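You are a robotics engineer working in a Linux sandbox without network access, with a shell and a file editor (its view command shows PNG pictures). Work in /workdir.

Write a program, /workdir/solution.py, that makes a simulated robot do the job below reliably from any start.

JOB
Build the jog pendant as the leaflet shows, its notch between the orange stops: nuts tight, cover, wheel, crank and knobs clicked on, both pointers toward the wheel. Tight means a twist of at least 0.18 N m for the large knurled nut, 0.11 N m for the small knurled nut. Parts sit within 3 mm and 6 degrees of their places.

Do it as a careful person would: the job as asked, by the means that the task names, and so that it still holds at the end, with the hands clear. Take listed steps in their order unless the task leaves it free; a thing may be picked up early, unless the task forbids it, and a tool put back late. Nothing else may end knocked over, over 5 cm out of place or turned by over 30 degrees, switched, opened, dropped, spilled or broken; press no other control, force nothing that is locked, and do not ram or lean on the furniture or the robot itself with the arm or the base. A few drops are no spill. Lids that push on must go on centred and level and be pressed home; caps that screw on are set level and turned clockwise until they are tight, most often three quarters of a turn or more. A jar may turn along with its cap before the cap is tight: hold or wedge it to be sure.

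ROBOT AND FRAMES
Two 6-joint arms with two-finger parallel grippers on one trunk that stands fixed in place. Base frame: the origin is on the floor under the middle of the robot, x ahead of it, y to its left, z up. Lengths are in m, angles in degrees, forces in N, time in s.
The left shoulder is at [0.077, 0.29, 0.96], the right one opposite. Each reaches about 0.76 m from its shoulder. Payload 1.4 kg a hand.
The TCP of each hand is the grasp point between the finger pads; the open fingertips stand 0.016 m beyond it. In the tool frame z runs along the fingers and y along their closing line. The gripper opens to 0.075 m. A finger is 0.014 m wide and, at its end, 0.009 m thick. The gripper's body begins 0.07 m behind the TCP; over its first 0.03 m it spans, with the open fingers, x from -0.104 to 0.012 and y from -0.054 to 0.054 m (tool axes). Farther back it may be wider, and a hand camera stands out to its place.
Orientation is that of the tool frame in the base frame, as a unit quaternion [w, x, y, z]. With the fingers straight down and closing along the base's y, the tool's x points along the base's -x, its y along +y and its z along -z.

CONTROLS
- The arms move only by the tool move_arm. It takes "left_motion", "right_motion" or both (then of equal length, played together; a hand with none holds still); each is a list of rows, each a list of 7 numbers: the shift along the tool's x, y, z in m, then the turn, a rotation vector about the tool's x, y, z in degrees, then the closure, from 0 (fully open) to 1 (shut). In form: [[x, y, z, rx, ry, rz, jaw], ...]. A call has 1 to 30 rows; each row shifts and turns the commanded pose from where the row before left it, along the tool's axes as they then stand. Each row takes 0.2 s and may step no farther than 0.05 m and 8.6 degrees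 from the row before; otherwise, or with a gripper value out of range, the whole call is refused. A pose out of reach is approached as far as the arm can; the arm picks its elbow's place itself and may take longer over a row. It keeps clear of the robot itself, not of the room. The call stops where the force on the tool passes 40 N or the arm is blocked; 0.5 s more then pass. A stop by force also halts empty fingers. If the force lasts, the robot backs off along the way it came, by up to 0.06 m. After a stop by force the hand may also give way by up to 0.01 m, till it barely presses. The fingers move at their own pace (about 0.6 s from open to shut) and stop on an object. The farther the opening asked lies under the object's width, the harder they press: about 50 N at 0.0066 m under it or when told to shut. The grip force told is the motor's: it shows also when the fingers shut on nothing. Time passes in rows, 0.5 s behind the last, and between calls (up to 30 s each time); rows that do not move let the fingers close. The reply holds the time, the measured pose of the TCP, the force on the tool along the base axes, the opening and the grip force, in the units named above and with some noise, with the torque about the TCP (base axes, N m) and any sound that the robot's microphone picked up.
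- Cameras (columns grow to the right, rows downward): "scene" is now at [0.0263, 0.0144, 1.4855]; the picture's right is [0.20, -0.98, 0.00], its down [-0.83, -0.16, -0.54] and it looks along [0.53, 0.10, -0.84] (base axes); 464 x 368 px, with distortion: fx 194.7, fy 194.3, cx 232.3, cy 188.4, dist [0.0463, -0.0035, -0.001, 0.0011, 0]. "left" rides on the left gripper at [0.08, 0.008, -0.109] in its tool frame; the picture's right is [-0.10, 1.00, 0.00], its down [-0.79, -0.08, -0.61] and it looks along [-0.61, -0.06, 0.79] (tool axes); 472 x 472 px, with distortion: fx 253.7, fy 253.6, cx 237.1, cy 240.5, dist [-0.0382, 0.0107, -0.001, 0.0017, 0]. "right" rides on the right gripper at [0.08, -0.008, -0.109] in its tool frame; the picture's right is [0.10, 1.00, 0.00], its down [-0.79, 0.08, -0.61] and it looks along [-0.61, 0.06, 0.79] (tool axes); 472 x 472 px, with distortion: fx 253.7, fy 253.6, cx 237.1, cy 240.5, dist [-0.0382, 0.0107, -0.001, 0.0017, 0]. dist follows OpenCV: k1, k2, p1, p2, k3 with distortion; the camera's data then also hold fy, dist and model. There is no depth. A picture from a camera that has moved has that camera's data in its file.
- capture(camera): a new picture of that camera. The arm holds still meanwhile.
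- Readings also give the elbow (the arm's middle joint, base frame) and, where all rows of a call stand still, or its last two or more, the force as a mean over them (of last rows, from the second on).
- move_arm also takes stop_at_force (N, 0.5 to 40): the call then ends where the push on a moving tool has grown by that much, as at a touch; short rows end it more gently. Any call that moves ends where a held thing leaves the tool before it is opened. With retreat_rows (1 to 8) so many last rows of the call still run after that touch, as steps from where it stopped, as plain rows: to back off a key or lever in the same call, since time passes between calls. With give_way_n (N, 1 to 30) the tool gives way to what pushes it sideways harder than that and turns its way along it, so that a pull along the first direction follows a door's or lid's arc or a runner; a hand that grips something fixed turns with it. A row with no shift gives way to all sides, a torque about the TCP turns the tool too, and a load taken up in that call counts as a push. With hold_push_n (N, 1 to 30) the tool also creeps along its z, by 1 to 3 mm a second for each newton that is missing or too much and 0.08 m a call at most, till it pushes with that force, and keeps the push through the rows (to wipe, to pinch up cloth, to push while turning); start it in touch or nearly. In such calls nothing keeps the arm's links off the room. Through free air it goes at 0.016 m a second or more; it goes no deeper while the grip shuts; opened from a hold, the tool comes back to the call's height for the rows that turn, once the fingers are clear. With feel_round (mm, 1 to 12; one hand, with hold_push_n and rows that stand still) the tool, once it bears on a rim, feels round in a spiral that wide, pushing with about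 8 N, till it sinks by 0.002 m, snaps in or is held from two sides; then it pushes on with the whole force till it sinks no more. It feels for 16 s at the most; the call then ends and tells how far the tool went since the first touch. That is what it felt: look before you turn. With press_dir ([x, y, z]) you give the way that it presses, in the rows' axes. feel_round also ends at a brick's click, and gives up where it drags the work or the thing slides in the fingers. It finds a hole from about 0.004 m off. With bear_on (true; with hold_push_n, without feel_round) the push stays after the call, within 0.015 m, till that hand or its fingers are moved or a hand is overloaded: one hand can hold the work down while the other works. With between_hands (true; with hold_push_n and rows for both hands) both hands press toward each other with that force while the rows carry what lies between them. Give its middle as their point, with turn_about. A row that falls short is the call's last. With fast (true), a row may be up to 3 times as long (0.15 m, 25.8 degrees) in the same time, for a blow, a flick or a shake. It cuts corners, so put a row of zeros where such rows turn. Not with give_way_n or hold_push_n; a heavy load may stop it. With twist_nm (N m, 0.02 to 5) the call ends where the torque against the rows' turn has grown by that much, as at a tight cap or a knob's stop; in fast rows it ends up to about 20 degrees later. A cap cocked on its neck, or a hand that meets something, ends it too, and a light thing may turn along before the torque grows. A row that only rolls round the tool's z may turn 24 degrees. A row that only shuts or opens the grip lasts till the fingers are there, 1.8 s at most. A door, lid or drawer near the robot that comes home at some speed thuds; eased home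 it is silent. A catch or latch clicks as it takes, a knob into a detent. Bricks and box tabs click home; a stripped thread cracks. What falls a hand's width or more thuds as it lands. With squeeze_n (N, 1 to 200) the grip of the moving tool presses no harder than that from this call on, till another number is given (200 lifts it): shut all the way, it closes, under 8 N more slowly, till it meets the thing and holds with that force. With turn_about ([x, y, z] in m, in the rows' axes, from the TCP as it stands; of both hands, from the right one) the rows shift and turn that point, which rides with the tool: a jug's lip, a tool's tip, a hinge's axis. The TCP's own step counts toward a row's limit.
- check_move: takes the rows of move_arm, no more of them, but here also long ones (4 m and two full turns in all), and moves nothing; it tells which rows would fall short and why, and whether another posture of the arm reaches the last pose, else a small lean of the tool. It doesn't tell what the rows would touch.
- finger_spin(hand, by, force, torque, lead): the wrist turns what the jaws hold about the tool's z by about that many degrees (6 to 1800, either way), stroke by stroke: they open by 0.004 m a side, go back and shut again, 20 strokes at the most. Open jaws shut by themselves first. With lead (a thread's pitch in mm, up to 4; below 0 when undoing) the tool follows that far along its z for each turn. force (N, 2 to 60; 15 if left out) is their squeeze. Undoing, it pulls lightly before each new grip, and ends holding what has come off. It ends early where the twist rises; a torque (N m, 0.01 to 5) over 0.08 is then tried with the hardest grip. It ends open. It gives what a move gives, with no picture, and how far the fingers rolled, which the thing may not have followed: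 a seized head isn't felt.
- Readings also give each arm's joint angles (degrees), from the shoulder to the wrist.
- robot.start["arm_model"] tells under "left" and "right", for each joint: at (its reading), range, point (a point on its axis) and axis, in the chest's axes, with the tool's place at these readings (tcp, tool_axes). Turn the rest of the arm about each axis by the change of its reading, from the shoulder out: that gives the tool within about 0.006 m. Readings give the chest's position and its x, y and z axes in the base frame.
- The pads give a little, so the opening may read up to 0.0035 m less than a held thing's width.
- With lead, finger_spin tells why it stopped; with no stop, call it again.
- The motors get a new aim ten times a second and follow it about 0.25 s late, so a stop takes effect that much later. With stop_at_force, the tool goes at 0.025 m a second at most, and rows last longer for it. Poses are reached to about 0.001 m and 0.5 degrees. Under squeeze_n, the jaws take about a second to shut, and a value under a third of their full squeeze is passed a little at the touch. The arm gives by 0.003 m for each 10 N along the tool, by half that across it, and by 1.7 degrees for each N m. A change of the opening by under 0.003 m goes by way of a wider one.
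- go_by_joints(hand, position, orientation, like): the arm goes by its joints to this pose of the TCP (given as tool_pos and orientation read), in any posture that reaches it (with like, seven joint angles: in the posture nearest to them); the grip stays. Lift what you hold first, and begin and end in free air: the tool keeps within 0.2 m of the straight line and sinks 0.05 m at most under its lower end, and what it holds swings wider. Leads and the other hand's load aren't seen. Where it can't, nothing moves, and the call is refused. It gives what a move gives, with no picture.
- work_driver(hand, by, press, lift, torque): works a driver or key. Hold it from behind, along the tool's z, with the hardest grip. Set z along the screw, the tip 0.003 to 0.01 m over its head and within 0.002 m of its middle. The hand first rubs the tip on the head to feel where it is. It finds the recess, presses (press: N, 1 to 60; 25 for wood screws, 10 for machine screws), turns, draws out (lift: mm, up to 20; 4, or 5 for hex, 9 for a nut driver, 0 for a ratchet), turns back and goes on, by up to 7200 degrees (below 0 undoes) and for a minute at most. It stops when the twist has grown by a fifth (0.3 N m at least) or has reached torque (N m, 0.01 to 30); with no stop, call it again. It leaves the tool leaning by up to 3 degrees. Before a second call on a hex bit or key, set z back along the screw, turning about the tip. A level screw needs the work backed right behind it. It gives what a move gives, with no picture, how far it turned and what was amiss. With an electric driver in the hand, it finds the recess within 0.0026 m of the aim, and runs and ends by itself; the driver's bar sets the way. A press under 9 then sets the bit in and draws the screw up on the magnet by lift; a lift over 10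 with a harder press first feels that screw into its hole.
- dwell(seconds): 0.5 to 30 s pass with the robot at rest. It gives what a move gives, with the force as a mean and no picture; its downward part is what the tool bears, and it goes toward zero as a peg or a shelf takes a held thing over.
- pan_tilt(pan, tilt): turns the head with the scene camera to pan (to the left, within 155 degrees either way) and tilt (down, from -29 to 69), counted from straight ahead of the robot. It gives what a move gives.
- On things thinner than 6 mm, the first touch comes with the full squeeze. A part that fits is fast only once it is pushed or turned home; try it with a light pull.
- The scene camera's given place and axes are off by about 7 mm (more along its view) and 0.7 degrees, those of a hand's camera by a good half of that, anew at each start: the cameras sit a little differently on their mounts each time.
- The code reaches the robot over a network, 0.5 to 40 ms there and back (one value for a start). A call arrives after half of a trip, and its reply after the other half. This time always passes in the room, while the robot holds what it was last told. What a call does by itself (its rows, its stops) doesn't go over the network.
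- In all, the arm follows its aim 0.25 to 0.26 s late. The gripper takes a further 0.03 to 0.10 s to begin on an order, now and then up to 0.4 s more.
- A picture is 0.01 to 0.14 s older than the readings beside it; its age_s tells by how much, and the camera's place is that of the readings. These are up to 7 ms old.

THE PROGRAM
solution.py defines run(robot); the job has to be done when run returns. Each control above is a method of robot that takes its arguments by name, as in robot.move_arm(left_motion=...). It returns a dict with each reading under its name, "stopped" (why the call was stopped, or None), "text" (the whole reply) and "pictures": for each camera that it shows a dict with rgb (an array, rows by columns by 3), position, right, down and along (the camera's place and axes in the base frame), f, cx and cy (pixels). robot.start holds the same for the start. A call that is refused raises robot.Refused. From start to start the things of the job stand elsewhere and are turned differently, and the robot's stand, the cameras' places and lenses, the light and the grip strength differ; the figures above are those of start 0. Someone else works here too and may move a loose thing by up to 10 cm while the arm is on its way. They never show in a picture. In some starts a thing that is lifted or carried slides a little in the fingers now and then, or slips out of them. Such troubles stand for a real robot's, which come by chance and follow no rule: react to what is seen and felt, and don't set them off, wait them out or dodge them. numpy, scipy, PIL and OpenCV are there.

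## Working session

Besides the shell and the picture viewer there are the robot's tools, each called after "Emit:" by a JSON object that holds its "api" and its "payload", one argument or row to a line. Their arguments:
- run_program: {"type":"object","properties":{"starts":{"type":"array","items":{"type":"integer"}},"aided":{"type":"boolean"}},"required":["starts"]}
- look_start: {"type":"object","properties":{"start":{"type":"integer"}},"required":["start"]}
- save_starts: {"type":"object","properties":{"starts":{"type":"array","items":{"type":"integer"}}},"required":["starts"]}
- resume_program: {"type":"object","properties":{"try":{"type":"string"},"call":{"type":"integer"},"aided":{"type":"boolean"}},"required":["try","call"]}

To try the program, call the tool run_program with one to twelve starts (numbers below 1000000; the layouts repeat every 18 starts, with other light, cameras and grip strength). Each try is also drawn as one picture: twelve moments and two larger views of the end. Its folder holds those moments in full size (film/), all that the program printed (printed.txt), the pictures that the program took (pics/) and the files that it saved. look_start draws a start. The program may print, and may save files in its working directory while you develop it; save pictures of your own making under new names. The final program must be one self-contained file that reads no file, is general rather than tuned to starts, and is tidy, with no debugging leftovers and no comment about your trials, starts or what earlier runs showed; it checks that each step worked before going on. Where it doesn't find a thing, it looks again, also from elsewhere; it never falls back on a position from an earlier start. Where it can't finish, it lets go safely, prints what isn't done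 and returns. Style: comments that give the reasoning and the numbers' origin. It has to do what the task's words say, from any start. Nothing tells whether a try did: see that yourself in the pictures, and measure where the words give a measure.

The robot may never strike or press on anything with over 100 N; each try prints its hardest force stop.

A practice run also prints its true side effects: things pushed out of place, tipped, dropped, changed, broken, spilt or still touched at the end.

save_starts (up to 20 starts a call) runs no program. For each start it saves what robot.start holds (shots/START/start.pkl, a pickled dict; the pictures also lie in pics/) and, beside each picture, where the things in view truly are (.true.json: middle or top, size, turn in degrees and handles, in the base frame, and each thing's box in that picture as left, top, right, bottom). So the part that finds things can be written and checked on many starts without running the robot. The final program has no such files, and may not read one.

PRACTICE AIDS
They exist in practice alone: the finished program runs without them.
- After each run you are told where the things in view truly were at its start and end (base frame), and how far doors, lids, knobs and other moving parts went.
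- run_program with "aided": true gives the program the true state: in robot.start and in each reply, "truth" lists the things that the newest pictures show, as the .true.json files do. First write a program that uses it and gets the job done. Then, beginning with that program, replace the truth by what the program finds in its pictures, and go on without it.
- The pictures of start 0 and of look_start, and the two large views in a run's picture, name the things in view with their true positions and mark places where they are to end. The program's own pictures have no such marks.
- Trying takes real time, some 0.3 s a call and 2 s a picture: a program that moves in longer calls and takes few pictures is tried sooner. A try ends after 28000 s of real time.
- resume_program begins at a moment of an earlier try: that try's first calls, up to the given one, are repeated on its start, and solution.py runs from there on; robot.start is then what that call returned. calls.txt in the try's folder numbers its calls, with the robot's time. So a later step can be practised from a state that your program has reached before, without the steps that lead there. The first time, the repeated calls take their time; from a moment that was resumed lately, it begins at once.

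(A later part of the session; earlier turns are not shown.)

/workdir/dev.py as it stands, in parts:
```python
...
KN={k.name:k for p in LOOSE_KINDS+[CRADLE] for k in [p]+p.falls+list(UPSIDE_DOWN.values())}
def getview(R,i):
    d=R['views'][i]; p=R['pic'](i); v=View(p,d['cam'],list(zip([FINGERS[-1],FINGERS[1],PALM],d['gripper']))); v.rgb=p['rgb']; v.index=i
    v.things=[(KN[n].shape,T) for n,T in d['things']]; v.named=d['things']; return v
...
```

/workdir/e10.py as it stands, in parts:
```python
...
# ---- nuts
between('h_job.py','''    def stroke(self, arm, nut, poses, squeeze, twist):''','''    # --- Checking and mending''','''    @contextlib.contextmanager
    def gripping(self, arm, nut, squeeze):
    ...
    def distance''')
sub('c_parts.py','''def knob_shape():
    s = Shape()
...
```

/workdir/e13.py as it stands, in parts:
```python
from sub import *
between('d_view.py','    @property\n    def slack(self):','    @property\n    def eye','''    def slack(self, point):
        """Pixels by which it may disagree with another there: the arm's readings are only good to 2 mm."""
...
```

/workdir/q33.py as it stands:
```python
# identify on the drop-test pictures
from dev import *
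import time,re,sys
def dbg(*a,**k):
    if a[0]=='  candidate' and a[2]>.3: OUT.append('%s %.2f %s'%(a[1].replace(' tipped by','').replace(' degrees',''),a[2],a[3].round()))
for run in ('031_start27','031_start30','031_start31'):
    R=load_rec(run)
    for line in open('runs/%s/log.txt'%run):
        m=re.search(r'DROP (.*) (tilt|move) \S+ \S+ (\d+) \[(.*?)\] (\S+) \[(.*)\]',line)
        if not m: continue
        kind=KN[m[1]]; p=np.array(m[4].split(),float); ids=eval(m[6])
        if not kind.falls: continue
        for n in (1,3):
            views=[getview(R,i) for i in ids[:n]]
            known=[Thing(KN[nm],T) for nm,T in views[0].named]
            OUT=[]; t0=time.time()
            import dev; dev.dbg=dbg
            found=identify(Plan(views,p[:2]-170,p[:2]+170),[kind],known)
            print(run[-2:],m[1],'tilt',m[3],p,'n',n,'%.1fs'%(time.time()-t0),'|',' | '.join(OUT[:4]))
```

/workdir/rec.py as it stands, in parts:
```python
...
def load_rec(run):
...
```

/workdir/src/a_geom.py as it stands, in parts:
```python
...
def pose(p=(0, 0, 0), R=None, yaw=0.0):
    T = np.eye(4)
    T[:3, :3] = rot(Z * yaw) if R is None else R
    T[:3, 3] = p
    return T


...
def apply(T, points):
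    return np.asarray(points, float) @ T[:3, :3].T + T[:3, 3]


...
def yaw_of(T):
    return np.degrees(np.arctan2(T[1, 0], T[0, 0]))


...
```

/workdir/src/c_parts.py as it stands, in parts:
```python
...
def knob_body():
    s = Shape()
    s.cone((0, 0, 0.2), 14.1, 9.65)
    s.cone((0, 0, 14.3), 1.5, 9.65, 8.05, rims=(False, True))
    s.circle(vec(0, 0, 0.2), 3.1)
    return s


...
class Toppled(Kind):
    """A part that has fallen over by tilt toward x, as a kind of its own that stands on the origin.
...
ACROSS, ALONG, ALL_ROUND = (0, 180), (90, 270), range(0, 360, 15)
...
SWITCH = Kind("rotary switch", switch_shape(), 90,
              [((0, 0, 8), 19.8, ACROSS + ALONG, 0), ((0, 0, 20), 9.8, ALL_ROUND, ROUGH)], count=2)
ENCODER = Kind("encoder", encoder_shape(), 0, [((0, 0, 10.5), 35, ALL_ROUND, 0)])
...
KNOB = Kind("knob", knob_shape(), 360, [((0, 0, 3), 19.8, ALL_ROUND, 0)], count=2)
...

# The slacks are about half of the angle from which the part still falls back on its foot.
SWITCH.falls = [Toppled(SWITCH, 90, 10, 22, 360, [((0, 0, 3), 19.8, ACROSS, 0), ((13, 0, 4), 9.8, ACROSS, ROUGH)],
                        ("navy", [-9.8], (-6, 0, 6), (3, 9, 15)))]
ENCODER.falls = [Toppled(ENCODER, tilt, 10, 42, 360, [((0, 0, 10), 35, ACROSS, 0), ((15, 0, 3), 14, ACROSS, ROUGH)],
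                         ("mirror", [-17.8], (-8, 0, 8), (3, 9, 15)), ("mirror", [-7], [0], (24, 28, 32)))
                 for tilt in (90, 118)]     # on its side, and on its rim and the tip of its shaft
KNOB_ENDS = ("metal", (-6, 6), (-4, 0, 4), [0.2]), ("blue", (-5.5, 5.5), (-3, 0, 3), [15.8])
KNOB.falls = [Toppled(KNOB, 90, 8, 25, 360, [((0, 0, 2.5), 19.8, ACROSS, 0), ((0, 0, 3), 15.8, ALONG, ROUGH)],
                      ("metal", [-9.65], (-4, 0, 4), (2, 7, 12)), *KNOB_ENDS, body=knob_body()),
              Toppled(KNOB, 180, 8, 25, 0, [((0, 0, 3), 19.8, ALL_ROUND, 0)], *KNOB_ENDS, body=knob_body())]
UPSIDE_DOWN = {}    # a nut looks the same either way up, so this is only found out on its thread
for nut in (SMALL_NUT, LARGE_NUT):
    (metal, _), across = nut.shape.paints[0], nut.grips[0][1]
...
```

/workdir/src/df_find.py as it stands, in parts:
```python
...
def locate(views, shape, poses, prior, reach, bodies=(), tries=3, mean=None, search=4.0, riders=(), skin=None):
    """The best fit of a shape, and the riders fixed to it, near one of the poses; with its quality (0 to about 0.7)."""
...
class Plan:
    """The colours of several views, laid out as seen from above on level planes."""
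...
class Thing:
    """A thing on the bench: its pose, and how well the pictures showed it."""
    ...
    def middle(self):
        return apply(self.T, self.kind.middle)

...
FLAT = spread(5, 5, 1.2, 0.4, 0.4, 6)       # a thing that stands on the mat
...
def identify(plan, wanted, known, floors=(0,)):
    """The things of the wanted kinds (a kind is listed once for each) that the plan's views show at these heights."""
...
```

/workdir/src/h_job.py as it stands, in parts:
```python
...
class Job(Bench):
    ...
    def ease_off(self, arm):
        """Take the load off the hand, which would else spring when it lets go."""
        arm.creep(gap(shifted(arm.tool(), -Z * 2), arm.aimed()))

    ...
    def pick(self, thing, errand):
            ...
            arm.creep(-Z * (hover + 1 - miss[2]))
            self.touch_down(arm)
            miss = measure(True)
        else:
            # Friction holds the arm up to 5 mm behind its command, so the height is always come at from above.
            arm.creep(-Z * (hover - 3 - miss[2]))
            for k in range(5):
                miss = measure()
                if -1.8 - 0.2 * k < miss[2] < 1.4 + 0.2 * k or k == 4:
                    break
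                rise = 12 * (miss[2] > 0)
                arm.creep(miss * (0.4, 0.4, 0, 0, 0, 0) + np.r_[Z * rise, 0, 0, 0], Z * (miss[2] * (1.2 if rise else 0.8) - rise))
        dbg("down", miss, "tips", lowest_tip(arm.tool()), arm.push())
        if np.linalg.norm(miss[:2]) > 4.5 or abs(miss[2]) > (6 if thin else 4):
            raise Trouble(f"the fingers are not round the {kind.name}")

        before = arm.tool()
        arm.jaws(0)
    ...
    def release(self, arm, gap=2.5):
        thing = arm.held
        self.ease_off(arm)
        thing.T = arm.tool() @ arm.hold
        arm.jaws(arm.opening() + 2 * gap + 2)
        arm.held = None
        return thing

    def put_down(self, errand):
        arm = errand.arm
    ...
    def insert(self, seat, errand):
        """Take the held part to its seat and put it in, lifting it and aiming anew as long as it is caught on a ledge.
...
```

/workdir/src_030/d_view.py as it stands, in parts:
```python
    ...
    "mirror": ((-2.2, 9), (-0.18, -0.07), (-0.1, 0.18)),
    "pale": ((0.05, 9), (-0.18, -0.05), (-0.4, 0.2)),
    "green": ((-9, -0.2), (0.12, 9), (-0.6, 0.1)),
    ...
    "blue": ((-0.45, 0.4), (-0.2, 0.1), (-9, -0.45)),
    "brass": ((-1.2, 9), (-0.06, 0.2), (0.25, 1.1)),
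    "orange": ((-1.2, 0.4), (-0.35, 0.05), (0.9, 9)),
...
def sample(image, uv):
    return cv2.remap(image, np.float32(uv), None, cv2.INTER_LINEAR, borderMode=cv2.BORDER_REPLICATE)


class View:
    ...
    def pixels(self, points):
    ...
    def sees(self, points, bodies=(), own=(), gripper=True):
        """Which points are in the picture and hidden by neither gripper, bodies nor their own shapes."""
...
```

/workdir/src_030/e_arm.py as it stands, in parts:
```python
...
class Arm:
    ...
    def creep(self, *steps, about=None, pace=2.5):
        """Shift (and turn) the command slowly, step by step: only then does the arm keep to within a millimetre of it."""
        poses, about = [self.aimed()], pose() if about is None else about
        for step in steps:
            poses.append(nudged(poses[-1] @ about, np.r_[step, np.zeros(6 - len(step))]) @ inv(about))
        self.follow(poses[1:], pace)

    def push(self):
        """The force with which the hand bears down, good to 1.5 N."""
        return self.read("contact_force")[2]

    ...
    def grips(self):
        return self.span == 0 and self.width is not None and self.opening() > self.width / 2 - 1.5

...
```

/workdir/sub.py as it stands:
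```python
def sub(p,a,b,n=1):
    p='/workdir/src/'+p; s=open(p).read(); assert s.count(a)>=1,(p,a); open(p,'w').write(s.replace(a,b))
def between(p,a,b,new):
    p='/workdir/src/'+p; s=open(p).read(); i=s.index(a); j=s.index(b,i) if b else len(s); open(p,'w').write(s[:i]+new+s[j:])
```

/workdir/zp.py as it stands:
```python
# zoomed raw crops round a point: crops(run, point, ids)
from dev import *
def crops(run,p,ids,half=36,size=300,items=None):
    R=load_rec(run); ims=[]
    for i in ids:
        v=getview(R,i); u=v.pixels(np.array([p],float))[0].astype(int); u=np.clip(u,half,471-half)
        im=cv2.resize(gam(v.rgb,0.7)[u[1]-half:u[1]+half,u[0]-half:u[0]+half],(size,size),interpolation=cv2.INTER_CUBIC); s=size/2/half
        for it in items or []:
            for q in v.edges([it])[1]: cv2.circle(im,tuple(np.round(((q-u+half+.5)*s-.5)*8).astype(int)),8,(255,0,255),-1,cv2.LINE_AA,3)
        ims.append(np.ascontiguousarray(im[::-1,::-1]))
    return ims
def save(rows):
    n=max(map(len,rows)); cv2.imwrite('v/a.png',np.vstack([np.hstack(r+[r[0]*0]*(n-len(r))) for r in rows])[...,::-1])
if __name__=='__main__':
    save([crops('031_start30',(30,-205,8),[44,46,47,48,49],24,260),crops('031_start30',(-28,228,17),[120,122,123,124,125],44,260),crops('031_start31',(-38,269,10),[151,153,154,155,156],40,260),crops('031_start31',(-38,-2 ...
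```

View /workdir/v/a.png

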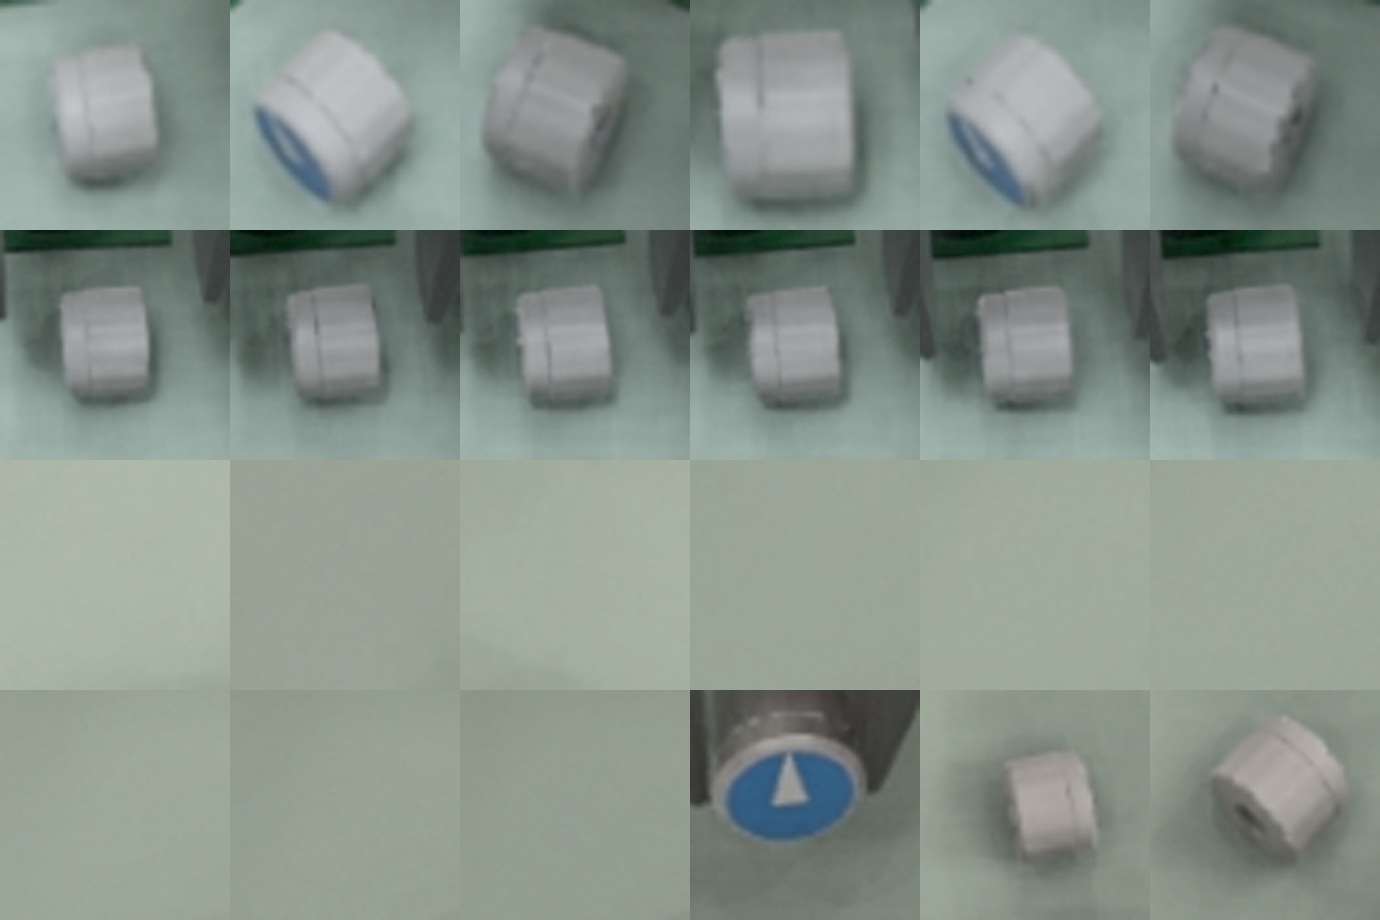

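```bash
cd /workdir; cat > q36.py <<'E'
from zp import *
import sys
K=KNOB.falls[0]
cases=[('032_start30',(84.7,88,0),[53,52]),('032_start30',(84.7,88,0),[56,55]),('032_start30',(84.7,87,0),[66,65]),('032_start27',(145,114,0),[57,56]),('032_start27',(119.4,18.9,0),[47,46]),('032_start30',(84.7,88,0),[51]),('032_start27',(119.4,18.9,0),[45])]
rows=[]
for run,p,ids in cases:
    R=load_rec(run); views=[getview(R,i) for i in ids]
    bodies=[b for b in views[0].things if np.linalg.norm(b[1][:2,3]-p[:2])>15]
    res=[]
    for y in range(0,360,30):
        f=locate(views,K.shape,[pose(p,yaw=y+d) for d in (-10,0,10)],FLAT,9,bodies)
        res.append((f.quality,f.support,yaw_of(f.T),f.T))
    f=locate(views,KNOB.falls[1].shape,[pose(p)],FLAT,9,bodies)
    res.sort(key=lambda r:-r[0])
    print(run,ids,' '.join('%d:%.2f/%.2f'%(r[2],r[0],r[1]) for r in res[:7]),'| 180: %.2f'%f.quality)
    rows+=crops(run,np.r_[p[:2],9],ids,22,300,[(K.shape,res[0][3])])
save([rows[:4],rows[4:8],rows[8:]])
E
python3 q36.py
```

```text
032_start30 [53, 52] -10:0.37/0.40 76:0.35/0.46 -15:0.35/0.39 75:0.34/0.45 -101:0.33/0.46 -107:0.29/0.42 11:0.27/0.31 | 180: 0.37
032_start30 [56, 55] -11:0.39/0.41 -12:0.39/0.41 80:0.32/0.42 75:0.31/0.42 -100:0.29/0.40 -106:0.28/0.40 -46:0.25/0.29 | 180: 0.32
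032_start30 [66, 65] -8:0.36/0.38 -17:0.34/0.38 77:0.32/0.42 74:0.32/0.43 -103:0.31/0.43 -105:0.30/0.42 -44:0.25/0.28 | 180: 0.34
032_start27 [57, 56] 15:0.35/0.36 8:0.34/0.35 92:0.33/0.47 94:0.33/0.47 -86:0.31/0.50 -84:0.31/0.49 -13:0.28/0.31 | 180: 0.35
032_start27 [47, 46] -38:0.43/0.50 -42:0.39/0.47 -128:0.36/0.44 -129:0.34/0.42 51:0.33/0.41 -24:0.33/0.42 47:0.32/0.39 | 180: 0.34
032_start30 [51] -103:0.48/0.49 -105:0.46/0.49 0:0.32/0.37 -26:0.29/0.33 66:0.25/0.42 -62:0.25/0.30 74:0.25/0.44 | 180: 0.39
032_start27 [45] 50:0.39/0.41 48:0.38/0.40 -25:0.38/0.48 -43:0.37/0.51 -70:0.29/0.32 142:0.29/0.52 -11:0.28/0.35 | 180: 0.44
```

View /workdir/v/a.png

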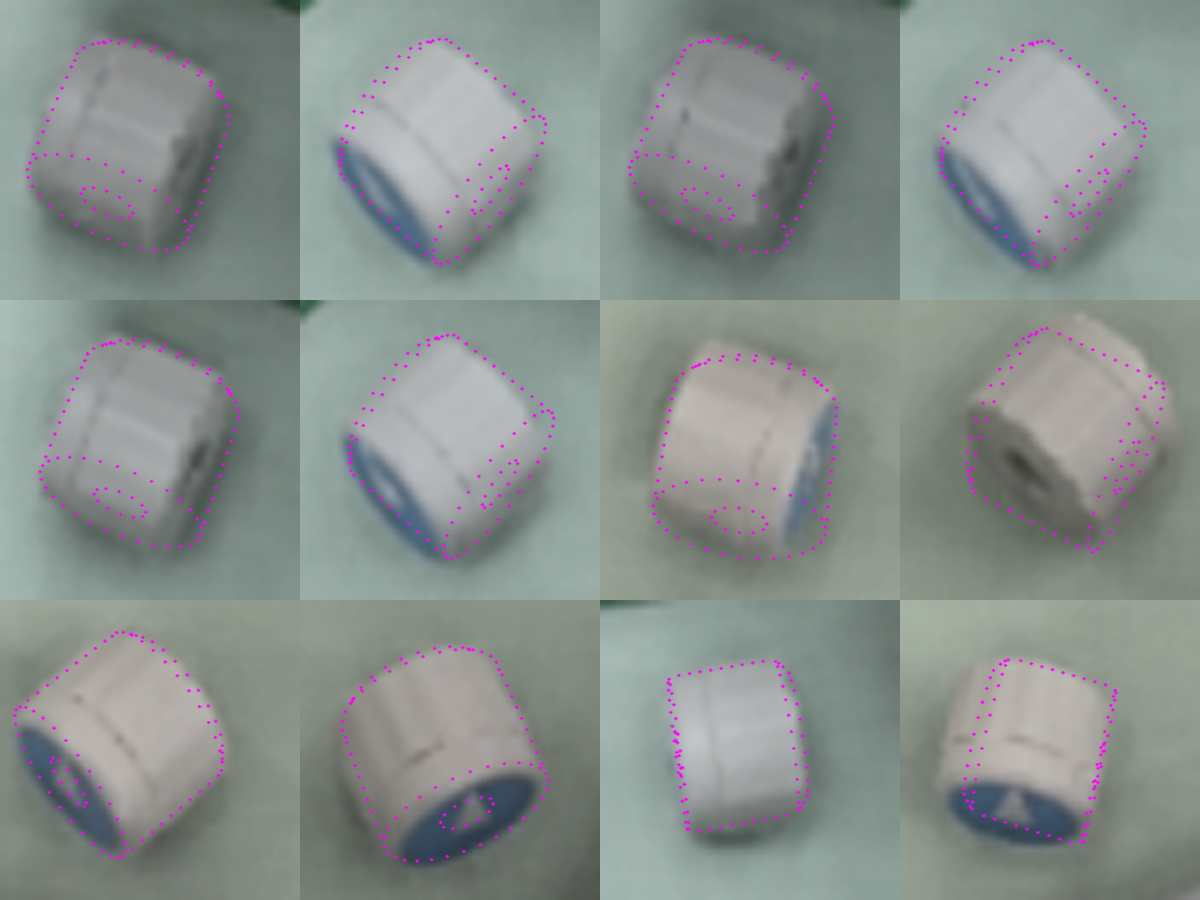

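```bash
cd /workdir; cat > q37.py <<'E'
from zp import *
K=KNOB.falls[0]
R=load_rec('032_start27'); 
for i in (47,46):
  v=getview(R,i)
  for yaw in (-38,142):
    f=locate([v],K.shape,[pose((119.4,18.9,0),yaw=yaw)],FLAT,9,[])
    print(i,yaw,yaw_of(f.T),f.quality,f.support)
    for c,s in K.shape.paints:
        p=apply(f.T,s); seen=v.sees(p,[],[(K.shape,f.T)]); uv=v.pixels(p)
        print('   ',c,seen.sum(),len(s),np.round(sample(np.float32(v.tone),uv[None])[0][seen].mean(axis=0),2) if seen.any() else None, s[0].round(1))
print(K.shape.hulls[0][:3], K.stance)
E
python3 q37.py
```

```text
47 -38 -36.013267051390294 0.41721481203849964 0.5315963864173797
    metal 9 9 [ 0.2  -0.11  0.06] [-6.  -4.  19.3]
    metal 6 6 [-0.55 -0.09 -0.26] [-7.8 -4.  15.6]
    blue 0 6 None [ 7.8 -3.  15.2]
47 142 144.85919067900895 0.3016177105261743 0.5124618352134619
    metal 9 9 [ 0.18 -0.11  0.06] [-6.  -4.  19.3]
    metal 0 6 None [-7.8 -4.  15.6]
    blue 6 6 [-0.64 -0.08 -0.31] [ 7.8 -3.  15.2]
46 -38 -38.25421801618566 0.2827665452552532 0.4642333022559737
    metal 9 9 [ 0.2  -0.11  0.06] [-6.  -4.  19.3]
    metal 6 6 [-0.7  -0.09 -0.36] [-7.8 -4.  15.6]
    blue 0 6 None [ 7.8 -3.  15.2]
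46 142 143.76468412798278 0.2831058315740735 0.5034412711501222
    metal 9 9 [ 0.19 -0.11  0.06] [-6.  -4.  19.3]
    metal 0 6 None [-7.8 -4.  15.6]
    blue 6 6 [-0.82 -0.08 -0.46] [ 7.8 -3.  15.2]
[[-7.8   0.   19.3 ]
 [-7.8  -3.69 18.57]
 [-7.8  -6.82 16.47]] [[ 0.    0.    1.   -8.  ]
 [ 0.    1.    0.    0.  ]
 [-1.    0.    0.    9.65]
 [ 0.    0.    0.    1.  ]]
```

```bash
cd /workdir; cat > e11.py <<'E'
from sub import *
sub('d_view.py','''    "brass": (''','''    "shaded blue": ((-1.4, 0.4), (-0.2, 0.1), (-9, -0.26)),
    "shade": ((-9, -0.1), (-0.18, 0.02), (-0.1, 0.2)),
    "hole": ((-9, -0.7), (-0.18, 0.05), (-0.1, 0.2)),
    "brass": (''')
between('c_parts.py','# The slacks are about half','UPSIDE_DOWN = {}','''# The slacks are about half of the angle from which the part still falls back on its foot.
SWITCH.falls = [Toppled(SWITCH, 90, 10, 22, 360, [((0, 0, 3), 19.8, ACROSS, 0)], ("navy", [-9.8], (-6, 0, 6), (3, 9, 15)))]
ENCODER.falls = [Toppled(ENCODER, tilt, 10, 42, 360, [((0, 0, 10), 35, ACROSS, 0)],
                         ("mirror", [-17.8], (-8, 0, 8), (3, 9, 15)), ("mirror", [-7], [0], (24, 28, 32)))
                 for tilt in (90, 118)]     # on its side, and on its rim and the tip of its shaft
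BORE = "hole", (-1, 1), (-1, 1), [0.2]
KNOB.falls = [Toppled(KNOB, 90, 8, 25, 360, [((0, 0, 2.5), 19.8, ACROSS, 0)],
                      ("metal", [-9.65], (-4, 0, 4), (2, 7, 12)), BORE, ("shade", (-6, 0, 6), (-5, 5), [0.2]),
                      ("shaded blue", (-4, 0, 4), (-4.5, 4.5), [15.8]), body=knob_body()),
              Toppled(KNOB, 180, 8, 25, 0, [((0, 0, 3), 19.8, ALL_ROUND, 0)],
                      ("metal", (-6, 6), (-4, 0, 4), [0.2]), BORE, body=knob_body())]
''')
E
python3 e11.py; grep -n "UPSIDE_DOWN = {}" src/c_parts.py; python3 q36.py
```

```text
280:UPSIDE_DOWN = {}    # a nut looks the same either way up, so this is only found out on its thread
032_start30 [53, 52] 76:0.46/0.46 75:0.45/0.45 -12:0.31/0.32 -15:0.30/0.32 -101:0.26/0.46 -107:0.23/0.42 168:0.22/0.41 | 180: 0.21
032_start30 [56, 55] 76:0.41/0.42 74:0.41/0.42 -12:0.28/0.32 -15:0.27/0.33 -100:0.23/0.40 -106:0.22/0.40 100:0.22/0.28 | 180: 0.18
032_start30 [66, 65] 76:0.42/0.43 74:0.41/0.41 -12:0.27/0.31 -16:0.26/0.30 -103:0.24/0.43 -106:0.23/0.41 164:0.22/0.40 | 180: 0.19
032_start27 [57, 56] -86:0.46/0.50 -85:0.45/0.49 -97:0.31/0.36 94:0.24/0.47 16:0.24/0.36 4:0.24/0.32 93:0.23/0.47 | 180: 0.20
032_start27 [47, 46] 145:0.51/0.51 141:0.47/0.48 153:0.41/0.43 -37:0.29/0.50 -128:0.27/0.44 -42:0.27/0.48 -129:0.26/0.42 | 180: 0.19
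032_start30 [51] -103:0.33/0.49 -105:0.32/0.49 -14:0.31/0.31 -2:0.30/0.30 74:0.25/0.44 73:0.25/0.44 -51:0.24/0.25 | 180: 0.22
032_start27 [45] 142:0.52/0.52 138:0.49/0.49 154:0.45/0.45 50:0.27/0.41 -40:0.27/0.52 48:0.27/0.40 -43:0.27/0.51 | 180: 0.25
```

View /workdir/v/a.png

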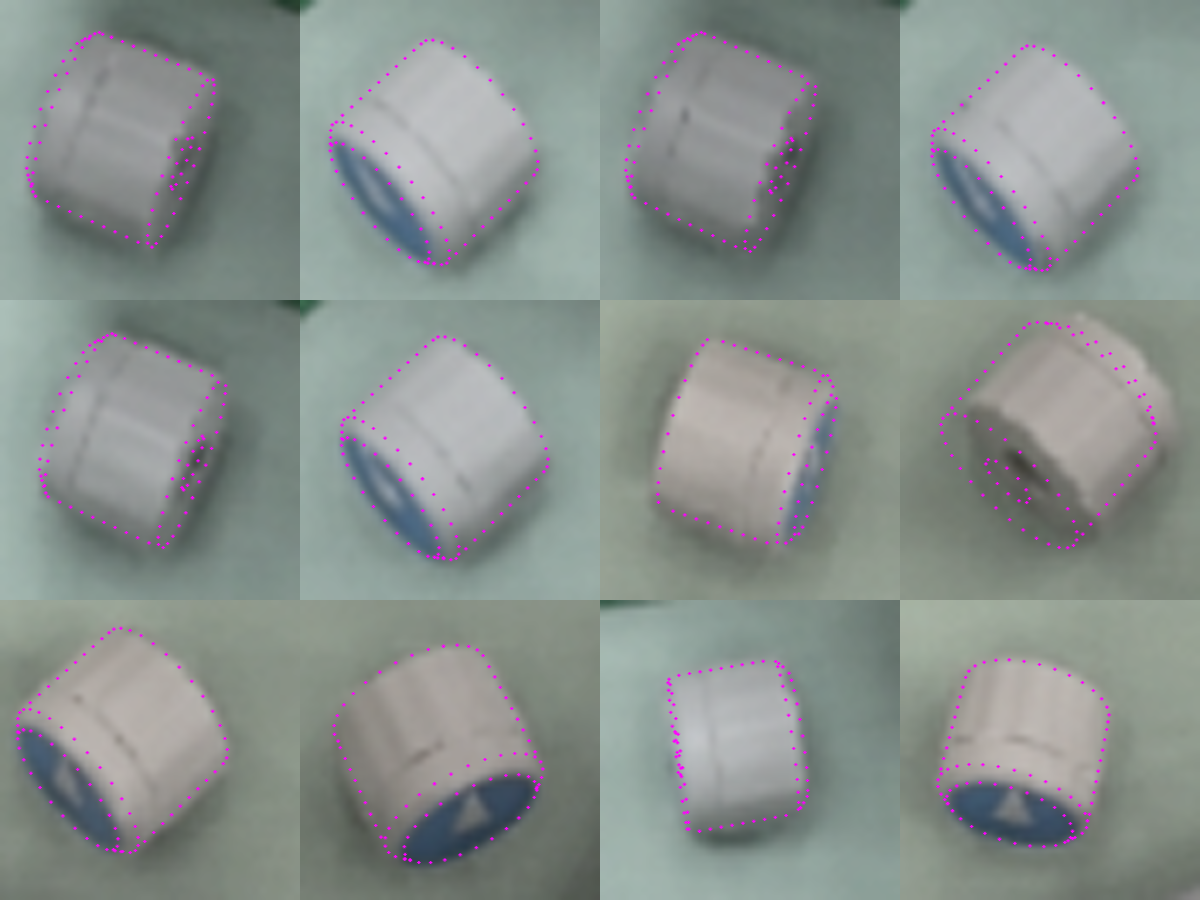

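```bash
cd /workdir; grep -n "SAY\|inspect\|relay\|TROUBLE\|roll \|grip \|found\|candidate\|gone" runs/032_start31/log.txt | cut -c1-170 | tail -42 | head -32; python3 - <<'E'
import sys; sys.path.insert(0,'/workdir')
from zp import *
R=load_rec('032_start31'); p=np.array([26,282,15.])
ids=[i for i in sorted(R['views']) if i>80 and getview(R,i).sees(p[None])[0]][:8]; print(ids)
r=crops('032_start31',p,ids,50,300); save([r[:4],r[4:]])
E
```

```text
324: 269  460s   candidate board rest 0.20 [-21.2 231.8 6.8]
325: 269  460s   candidate encoder 0.18 [-47.4 228.3 23.1]
326: 269  460s   candidate encoder tipped by 118 degrees 0.15 [-51.6 227.7 21.1]
327: 269  460s   candidate encoder tipped by 90 degrees 0.12 [50.6 207.5 17.6]
328: 269  460s   candidate encoder 0.05 [-75.6 387.5 23.1]
329: 269  460s   candidate encoder tipped by 90 degrees 0.04 [0.3 210.8 17.4]
330: 269  460s found  rest 0.46 | missing encoder
334: 273  468s   candidate encoder 0.24 [-55.7 228.7 22.5]
335: 273  468s   candidate encoder tipped by 90 degrees 0.23 [-66.1 237.5 18.4]
336: 273  468s   candidate encoder tipped by 90 degrees 0.20 [-47.6 118.2 18.5]
337: 273  468s   candidate encoder tipped by 118 degrees 0.19 [-78.5 227.7 17.9]
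338: 273  468s   candidate encoder tipped by 118 degrees 0.18 [-51.4 118.6 20.1]
339: 273  468s   candidate encoder tipped by 118 degrees 0.17 [50.6 113.2 19.3]
340: 273  468s   candidate encoder 0.17 [-47.9 228.1 22.8]
341: 273  468s   candidate encoder tipped by 118 degrees 0.15 [14.5 285.8 18.6]
342: 273  468s   candidate encoder tipped by 90 degrees 0.08 [132.7 382.8 15.9]
343: 273  468s found | missing encoder
347: 277  479s   candidate encoder tipped by 90 degrees 0.33 [-70.4 135.6 61.9]
348: 277  479s   candidate encoder tipped by 118 degrees 0.33 [-65.3 138.6 39.4]
349: 277  479s   candidate encoder 0.33 [-68.3 126.6 47.5]
350: 277  479s   candidate encoder tipped by 90 degrees 0.27 [-64.8 133.3 37.8]
351: 277  479s   candidate encoder tipped by 118 degrees 0.27 [-70.4 135.8 62.3]
352: 277  479s   candidate encoder tipped by 90 degrees 0.25 [-59.4 111.1 22.8]
353: 277  479s   candidate encoder tipped by 118 degrees 0.22 [-54.1 120.2 37.2]
354: 277  479s   candidate encoder 0.22 [-57.0 231.7 38.6]
355: 277  479s   candidate encoder 0.10 [-71.9 141.5 70.5]
356: 277  479s found | missing encoder
379: 302  545s   candidate encoder 0.11 [-58.9 225.4 22.7]
380: 302  545s   candidate encoder tipped by 118 degrees 0.06 [-47.7 -379.8 19.7]
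381: 302  545s found | missing encoder
404: 328  591s   candidate encoder 0.47 [-63.0 -212.0 28.8]
405: 328  591s   candidate encoder 0.46 [-63.8 -214.5 33.5]
[81, 82, 85, 86, 87, 88, 89, 90]
```

View /workdir/v/a.png

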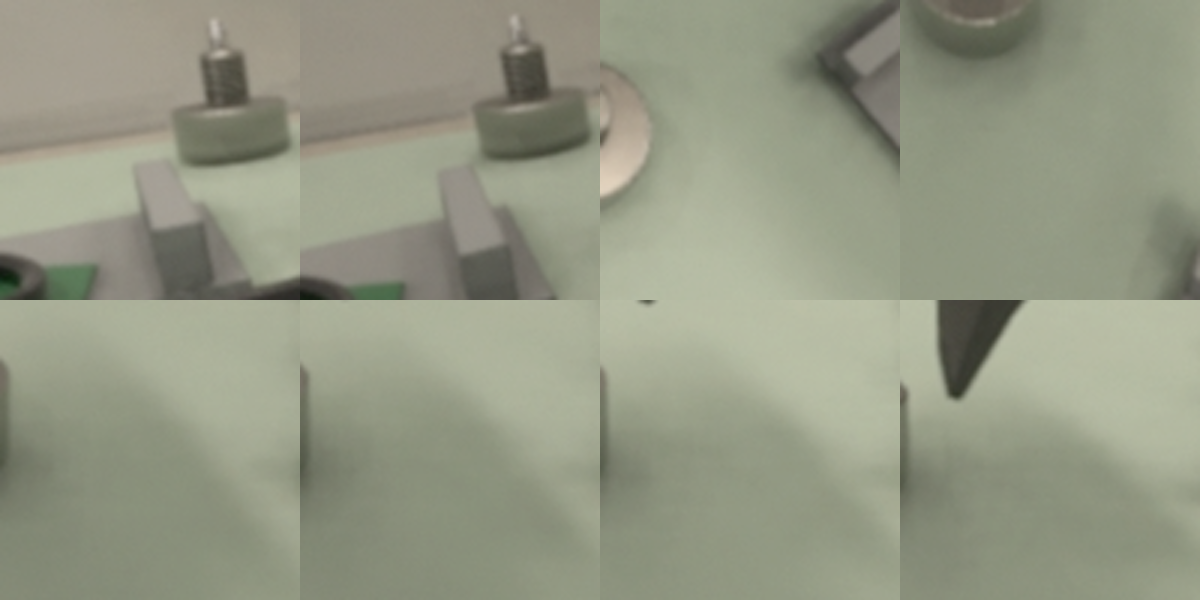

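```bash
cd /workdir; grep -n "SAY\|inspect\|relay\|TROUBLE\|roll \|grip \|found\|gone" runs/032_start31/log.txt | cut -c1-170 | tail -22; python3 - <<'E'
import sys; sys.path.insert(0,'/workdir')
from zp import *
R=load_rec('032_start31'); p=np.array([20,284,15.])
ids=[i for i in sorted(R['views']) if i>94 and getview(R,i).sees(p[None])[0]][:12]; print(ids)
r=crops('032_start31',p,ids,50,300); save([r[:4],r[4:8],r[8:]])
E
```

```text
206: 163  286s roll large nut tipped by 90 degrees None
207: 163  286s relay large nut tipped by 90 degrees left 8.38 [110.0 145.0 0.0] -120.38 lean 10.00 tilt 0.00
239: 181  313s grip 25.30 25.10
256: 199  345s found grees 0.40 | missing board rest
257: 199  345s SAY   found [' 90 degrees'] [90]
262: 203  352s inspect large nut tipped by 90 degrees 0.48 [-0.7 0.2 0.9 -0.0 0.0 2.2] tilt 0.03 [95.1 153.4 14.1] #76
263: 203  352s roll large nut tipped by 90 degrees 7.15
264: 203  352s relay large nut tipped by 90 degrees left 7.15 [110.0 162.9 6.3] -90.00 lean 40.00 tilt 70.00
276: 214  370s grip 25.30 25.10
288: 234  405s found e nut 0.59 | missing board rest
289: 234  405s SAY   found ['large nut'] [0]
290: 234  405s SAY == encoder
294: 238  412s inspect encoder 0.45 [0.6 3.9 -1.4 -0.2 1.0 0.0] tilt 0.66 [53.8 320.1 23.6] #86
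295: 238  412s relay encoder left 3.82 [-16.7 280.0 16.7] 0.00 lean 40.00 tilt 70.00
310: 251  434s grip 33.70 35
330: 269  460s found  rest 0.46 | missing encoder
343: 273  468s found | missing encoder
356: 277  479s found | missing encoder
381: 302  545s found | missing encoder
413: 328  591s found grees 0.39 | missing
414: 328  591s SAY   found [' 90 degrees'] [119]
418: 332  627s inspect encoder tipped by 90 degrees 0.15 [-4.1 -2.9 1.4 6.8 -8.5 0.0] tilt 10.17 [-65.9 -296.1 57.3] #125
[95, 96, 97, 98, 99, 101, 102, 105, 106, 109, 114, 117]
```

View /workdir/v/a.png

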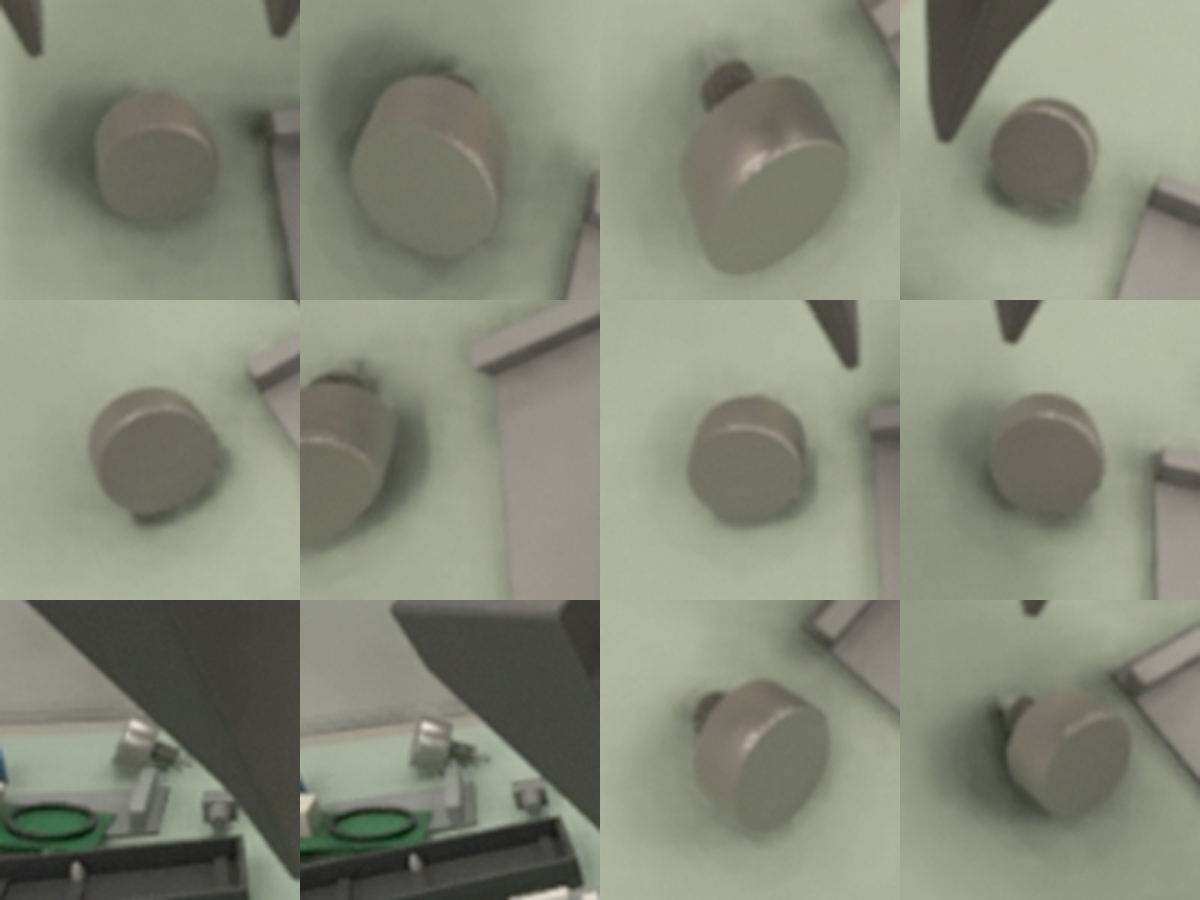

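```bash
cd /workdir; cat > q38.py <<'E'
from zp import *
K=ENCODER.falls[1]; run='032_start31'; p=(20,284,0); rows=[]
R=load_rec(run)
for ids in ([95],[96],[97],[99],[102],[105],[114],[96,97]):
    views=[getview(R,i) for i in ids]
    bodies=[b for b in views[0].things if np.linalg.norm(b[1][:2,3]-p[:2])>25]
    res=[]
    for y in range(0,360,30):
        f=locate(views,K.shape,[pose(p,yaw=y+d) for d in (-10,0,10)],FLAT,14,bodies)
        res.append((f.quality,f.support,yaw_of(f.T),f.T))
    res.sort(key=lambda r:-r[0])
    print(ids,' '.join('%d:%.2f/%.2f'%(r[2],r[0],r[1]) for r in res[:4]),res[0][3][:3,3].round())
    v=views[0]
    for c,s in K.shape.paints:
        q=apply(res[0][3],s); seen=v.sees(q,[],[(K.shape,res[0][3])]); uv=v.pixels(q)
        print('   ',c,seen.sum(),len(s),np.round(sample(np.float32(v.tone),uv[None])[0][seen].mean(axis=0),2) if seen.any() else None)
    rows+=crops(run,np.r_[p[:2],15],ids[:1],45,300,[(K.shape,res[0][3])])
save([rows[:4],rows[4:8]])
E
python3 q38.py
```

```text
[95] 5:0.34/0.45 9:0.31/0.39 -10:0.28/0.35 -53:0.13/0.16 [ 15. 282.   1.]
    mirror 9 9 [-0.53 -0.06  0.08]
    mirror 0 3 None
[96] 2:0.28/0.52 5:0.26/0.48 -10:0.17/0.32 63:0.14/0.30 [ 14. 286.  -0.]
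    mirror 9 9 [-0.53 -0.07  0.08]
    mirror 1 3 [-0.84 -0.03  0.08]
[97] 2:0.51/0.55 7:0.29/0.39 -5:0.23/0.29 -108:0.15/0.18 [ 14. 282.   0.]
    mirror 9 9 [-0.45 -0.07  0.09]
    mirror 2 3 [-1.04 -0.06  0.1 ]
[99] 3:0.40/0.59 16:0.34/0.40 -30:0.24/0.31 -51:0.19/0.38 [ 16. 282.   0.]
    mirror 9 9 [-0.43 -0.05  0.07]
    mirror 0 3 None
[102] 1:0.38/0.56 14:0.30/0.42 40:0.21/0.31 -33:0.16/0.23 [ 15. 282.  -0.]
    mirror 9 9 [-0.47 -0.05  0.07]
    mirror 0 3 None
[105] -21:0.40/0.41 -1:0.36/0.46 22:0.34/0.35 -49:0.29/0.31 [  9. 284.  -2.]
    mirror 9 9 [-0.35 -0.08  0.07]
    mirror 0 3 None
[114] 3:0.45/0.55 5:0.42/0.52 -11:0.25/0.31 -54:0.19/0.25 [ 15. 282.   0.]
    mirror 9 9 [-0.48 -0.07  0.09]
    mirror 2 3 [-0.85 -0.05  0.09]
[96, 97] 2:0.22/0.54 -13:0.17/0.25 7:0.17/0.43 61:0.12/0.22 [ 14. 286.  -1.]
    mirror 9 9 [-0.53 -0.07  0.08]
    mirror 1 3 [-0.84 -0.03  0.08]
```

View /workdir/v/a.png

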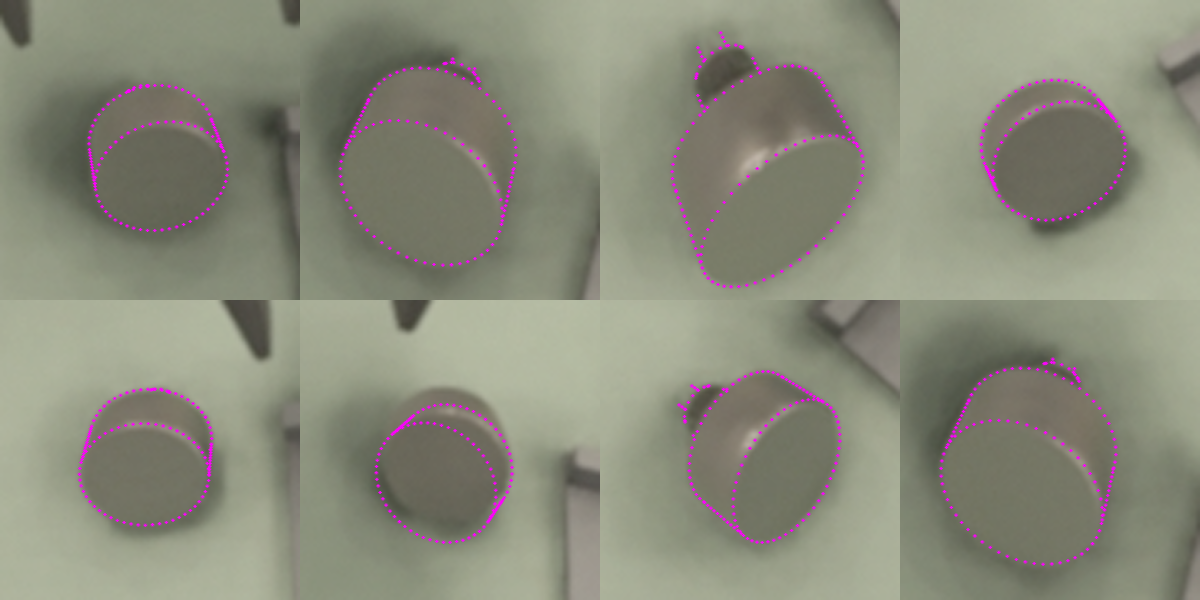

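```bash
cd /workdir; cat > e12.py <<'E'
from sub import *
sub('d_view.py','''    "pale": (''','''    "mirrored mat": ((-2.2, 9), (-0.18, -0.045), (-0.1, 0.18)),
    "pale": (''')
sub('c_parts.py','''ENCODER.falls = [Toppled(ENCODER, tilt, 10, 42, 360, [((0, 0, 10), 35, ACROSS, 0)],
                         ("mirror", [-17.8], (-8, 0, 8), (3, 9, 15)), ("mirror", [-7], [0], (24, 28, 32)))
''','''ENCODER.falls = [Toppled(ENCODER, tilt, 10, 42, 360, [((0, 0, 10), 35, ACROSS, 0)],
                         ("mirrored mat", [-17.8], (-8, 0, 8), (3, 9, 15)))
''')
sub('h_job.py','''                if -1.8 - 0.2 * k < miss[2] < 1.4 + 0.2 * k or k == 4:
''','''                if -1.8 - 0.2 * k < miss[2] < 1.4 + 0.2 * k or k == 4 or arm.push() > 12:
''')
sub('h_job.py','''            thing = arm.held
            if thing and arm.grips():
                with contextlib.suppress(Trouble):      # where it can't go straight up, it travels from where it is
                    self.ease_off(arm)
                    arm.creep(Z * 25)
''','''            thing = arm.held
            with contextlib.suppress(Trouble):      # where it can't go straight up, it travels from where it is
                if arm.push() > 6:
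                    self.ease_off(arm)
                if thing and arm.grips():
                    arm.creep(Z * 25)
            if thing and arm.grips():
''')
E
python3 e12.py; cat > q39.py <<'E'
from dev import *
import dev
def dbg(*a,**k):
    if a[0]=='  candidate' and a[2]>.25: print('    ',a[1],'%.2f'%a[2],a[3].round())
dev.dbg=dbg
for run,kind,p,idss in (('032_start31',ENCODER,(-17,280),([95],[95,96,97])),('032_start30',ENCODER,(-31,285),([128],[140],[156])),('032_start30',KNOB,(78,78),([51],)),('032_start27',KNOB,(131,21),([45],[55]))):
    R=load_rec(run); p=np.array(p,float)
    for ids in idss:
        views=[getview(R,i) for i in ids]; known=[Thing(KN[nm],T) for nm,T in views[0].named]
        print(run,ids); found=identify(Plan(views,p-170,p+170),[kind],known); print('  =>',[(t.kind.name,t.middle.round(),round(yaw_of(t.T))) for t in found])
E
python3 q39.py; python3 q33.py | cut -c1-220
```

```text
032_start31 [95]
     encoder tipped by 118 degrees 0.35 [ 15. 282.  21.]
     encoder tipped by 90 degrees 0.29 [-66. 118.  18.]
     encoder tipped by 90 degrees 0.26 [-66. 231.  18.]
  => []
032_start31 [95, 96, 97]
     encoder tipped by 118 degrees 0.38 [ 15. 286.  19.]
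     encoder tipped by 90 degrees 0.26 [-66. 231.  18.]
  => [('encoder tipped by 118 degrees', array([ 15., 286.,  19.]), 3)]
032_start30 [128]
     encoder tipped by 118 degrees 0.47 [ -8. 276.  20.]
     encoder tipped by 90 degrees 0.31 [-70. 238.  18.]
  => [('encoder tipped by 118 degrees', array([ -8., 276.,  20.]), -9)]
032_start30 [140]
     encoder tipped by 90 degrees 0.31 [  3. 236.  18.]
     encoder tipped by 118 degrees 0.29 [134. 141.  20.]
  => []
032_start30 [156]
     encoder tipped by 118 degrees 0.28 [ 92. 246.  19.]
     encoder tipped by 118 degrees 0.27 [134. 138.  21.]
  => []
032_start30 [51]
     knob 0.43 [ 79. 194.   8.]
     knob 0.42 [ 74. 190.   8.]
     knob tipped by 90 degrees 0.26 [81. 88.  9.]
  => []
032_start27 [45]
     knob tipped by 90 degrees 0.45 [119.  22.  10.]
  => [('knob tipped by 90 degrees', array([119.,  22.,  10.]), 143)]
032_start27 [55]
     knob tipped by 90 degrees 0.27 [ 86. 181.  10.]
     knob tipped by 90 degrees 0.26 [144. 109.   9.]
  => []
27 knob tilt 0 [  35. -243.    8.] n 1 1.5s | knob 0.65 [  36. -243.    8.]
27 knob tilt 0 [  35. -243.    8.] n 3 3.0s | knob 0.52 [  36. -246.    7.]
27 rotary switch tilt 90 [136. 160.  10.] n 1 1.0s | rotary switch 90 0.53 [130. 168.  10.] | rotary switch 0.36 [131. 168.  20.]
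27 rotary switch tilt 90 [136. 160.  10.] n 3 2.0s | rotary switch 90 0.52 [130. 167.  10.] | rotary switch 0.37 [131. 167.  20.]
27 encoder tilt 0 [136.  55.  23.] n 1 2.2s | encoder 0.56 [136.  57.  24.] | encoder 118 0.38 [133.  58.  18.] | encoder 118 0.33 [ 59. 187.  20.]
27 encoder tilt 0 [136.  55.  23.] n 3 5.3s | encoder 0.53 [136.  54.  21.] | encoder 118 0.33 [ 59. 187.  20.] | encoder 118 0.31 [133.  58.  18.]
27 knob tilt 0 [ 97. -63.   8.] n 1 0.8s | knob 0.65 [ 97. -64.   8.]
27 knob tilt 0 [ 97. -63.   8.] n 3 2.0s | knob 0.53 [ 97. -67.   8.]
27 rotary switch tilt 0 [177. 214.  20.] n 1 0.6s | rotary switch 0.50 [179. 215.  20.]
27 rotary switch tilt 0 [177. 214.  20.] n 3 2.0s | rotary switch 0.55 [179. 213.  20.]
27 large nut tilt 0 [  70. -162.    4.] n 1 1.0s | large nut 0.64 [  67. -165.   10.] | large nut 90 0.38 [  68. -165.   12.] | large nut 90 0.31 [  64. -168.   12.]
27 large nut tilt 0 [  70. -162.    4.] n 3 2.5s | large nut 0.62 [  70. -162.    4.]
30 knob tilt 180 [  30. -205.    8.] n 1 1.1s | knob 180 0.55 [  32. -205.    8.]
30 knob tilt 180 [  30. -205.    8.] n 3 2.2s | knob 180 0.56 [  32. -205.    8.]
30 rotary switch tilt 0 [ 78. 151.  20.] n 1 1.0s | rotary switch 0.31 [ 78. 153.  20.]
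30 rotary switch tilt 0 [ 78. 151.  20.] n 3 2.6s | rotary switch 0.52 [ 79. 151.  20.]
30 small nut tilt 0 [  93. -260.    4.] n 1 0.9s | small nut 0.59 [  94. -258.    3.]
30 small nut tilt 0 [  93. -260.    4.] n 3 2.4s | small nut 0.61 [  94. -259.    3.]
30 encoder tilt 119 [-28. 228.  17.] n 1 1.9s | 
30 encoder tilt 119 [-28. 228.  17.] n 3 3.9s | 
30 knob tilt 0 [  98. -105.    8.] n 1 1.4s | knob 0.62 [  99. -105.    7.]
30 knob tilt 0 [  98. -105.    8.] n 3 4.0s | knob 0.61 [  99. -104.    7.]
30 rotary switch tilt 90 [-108.  279.   10.] n 1 0.8s | rotary switch 90 0.43 [-96. 280.   9.] | rotary switch 0.37 [-94. 280.  20.]
30 rotary switch tilt 90 [-108.  279.   10.] n 3 1.5s | rotary switch 90 0.43 [-96. 280.   9.] | rotary switch 0.37 [-94. 280.  20.]
31 knob tilt 0 [121. 112.   8.] n 1 1.5s | knob 0.59 [121. 112.   7.]
31 knob tilt 0 [121. 112.   8.] n 3 2.3s | knob 0.60 [121. 112.   8.]
31 small nut tilt 90 [ -38. -287.   12.] n 1 1.4s | small nut 90 0.62 [ -37. -287.   11.]
31 small nut tilt 90 [ -38. -287.   12.] n 3 2.0s | small nut 90 0.62 [ -37. -287.   11.]
31 encoder tilt 0 [ 86. 238.  23.] n 1 1.8s | encoder 0.43 [ 85. 240.  23.]
31 encoder tilt 0 [ 86. 238.  23.] n 3 3.8s | encoder 0.48 [ 86. 239.  23.]
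31 knob tilt 0 [ 124. -163.    8.] n 1 1.1s | knob 0.57 [ 125. -163.    8.]
31 knob tilt 0 [ 124. -163.    8.] n 3 3.8s | knob 0.59 [ 125. -162.    7.]
31 rotary switch tilt 90 [-38. 269.  10.] n 1 0.8s | rotary switch 90 0.41 [-37. 260.  10.]
31 rotary switch tilt 90 [-38. 269.  10.] n 3 1.9s | rotary switch 90 0.39 [-37. 260.  10.]
31 large nut tilt 180 [   0. -188.    4.] n 1 1.1s | large nut 0.67 [   1. -188.    7.]
31 large nut tilt 180 [   0. -188.    4.] n 3 2.6s | large nut 0.67 [   1. -188.    7.]
31 small nut tilt 0 [  33. -276.    4.] n 1 0.6s | small nut 0.65 [  34. -276.    3.]
31 small nut tilt 0 [  33. -276.    4.] n 3 2.1s | small nut 0.59 [  34. -278.    3.]
```

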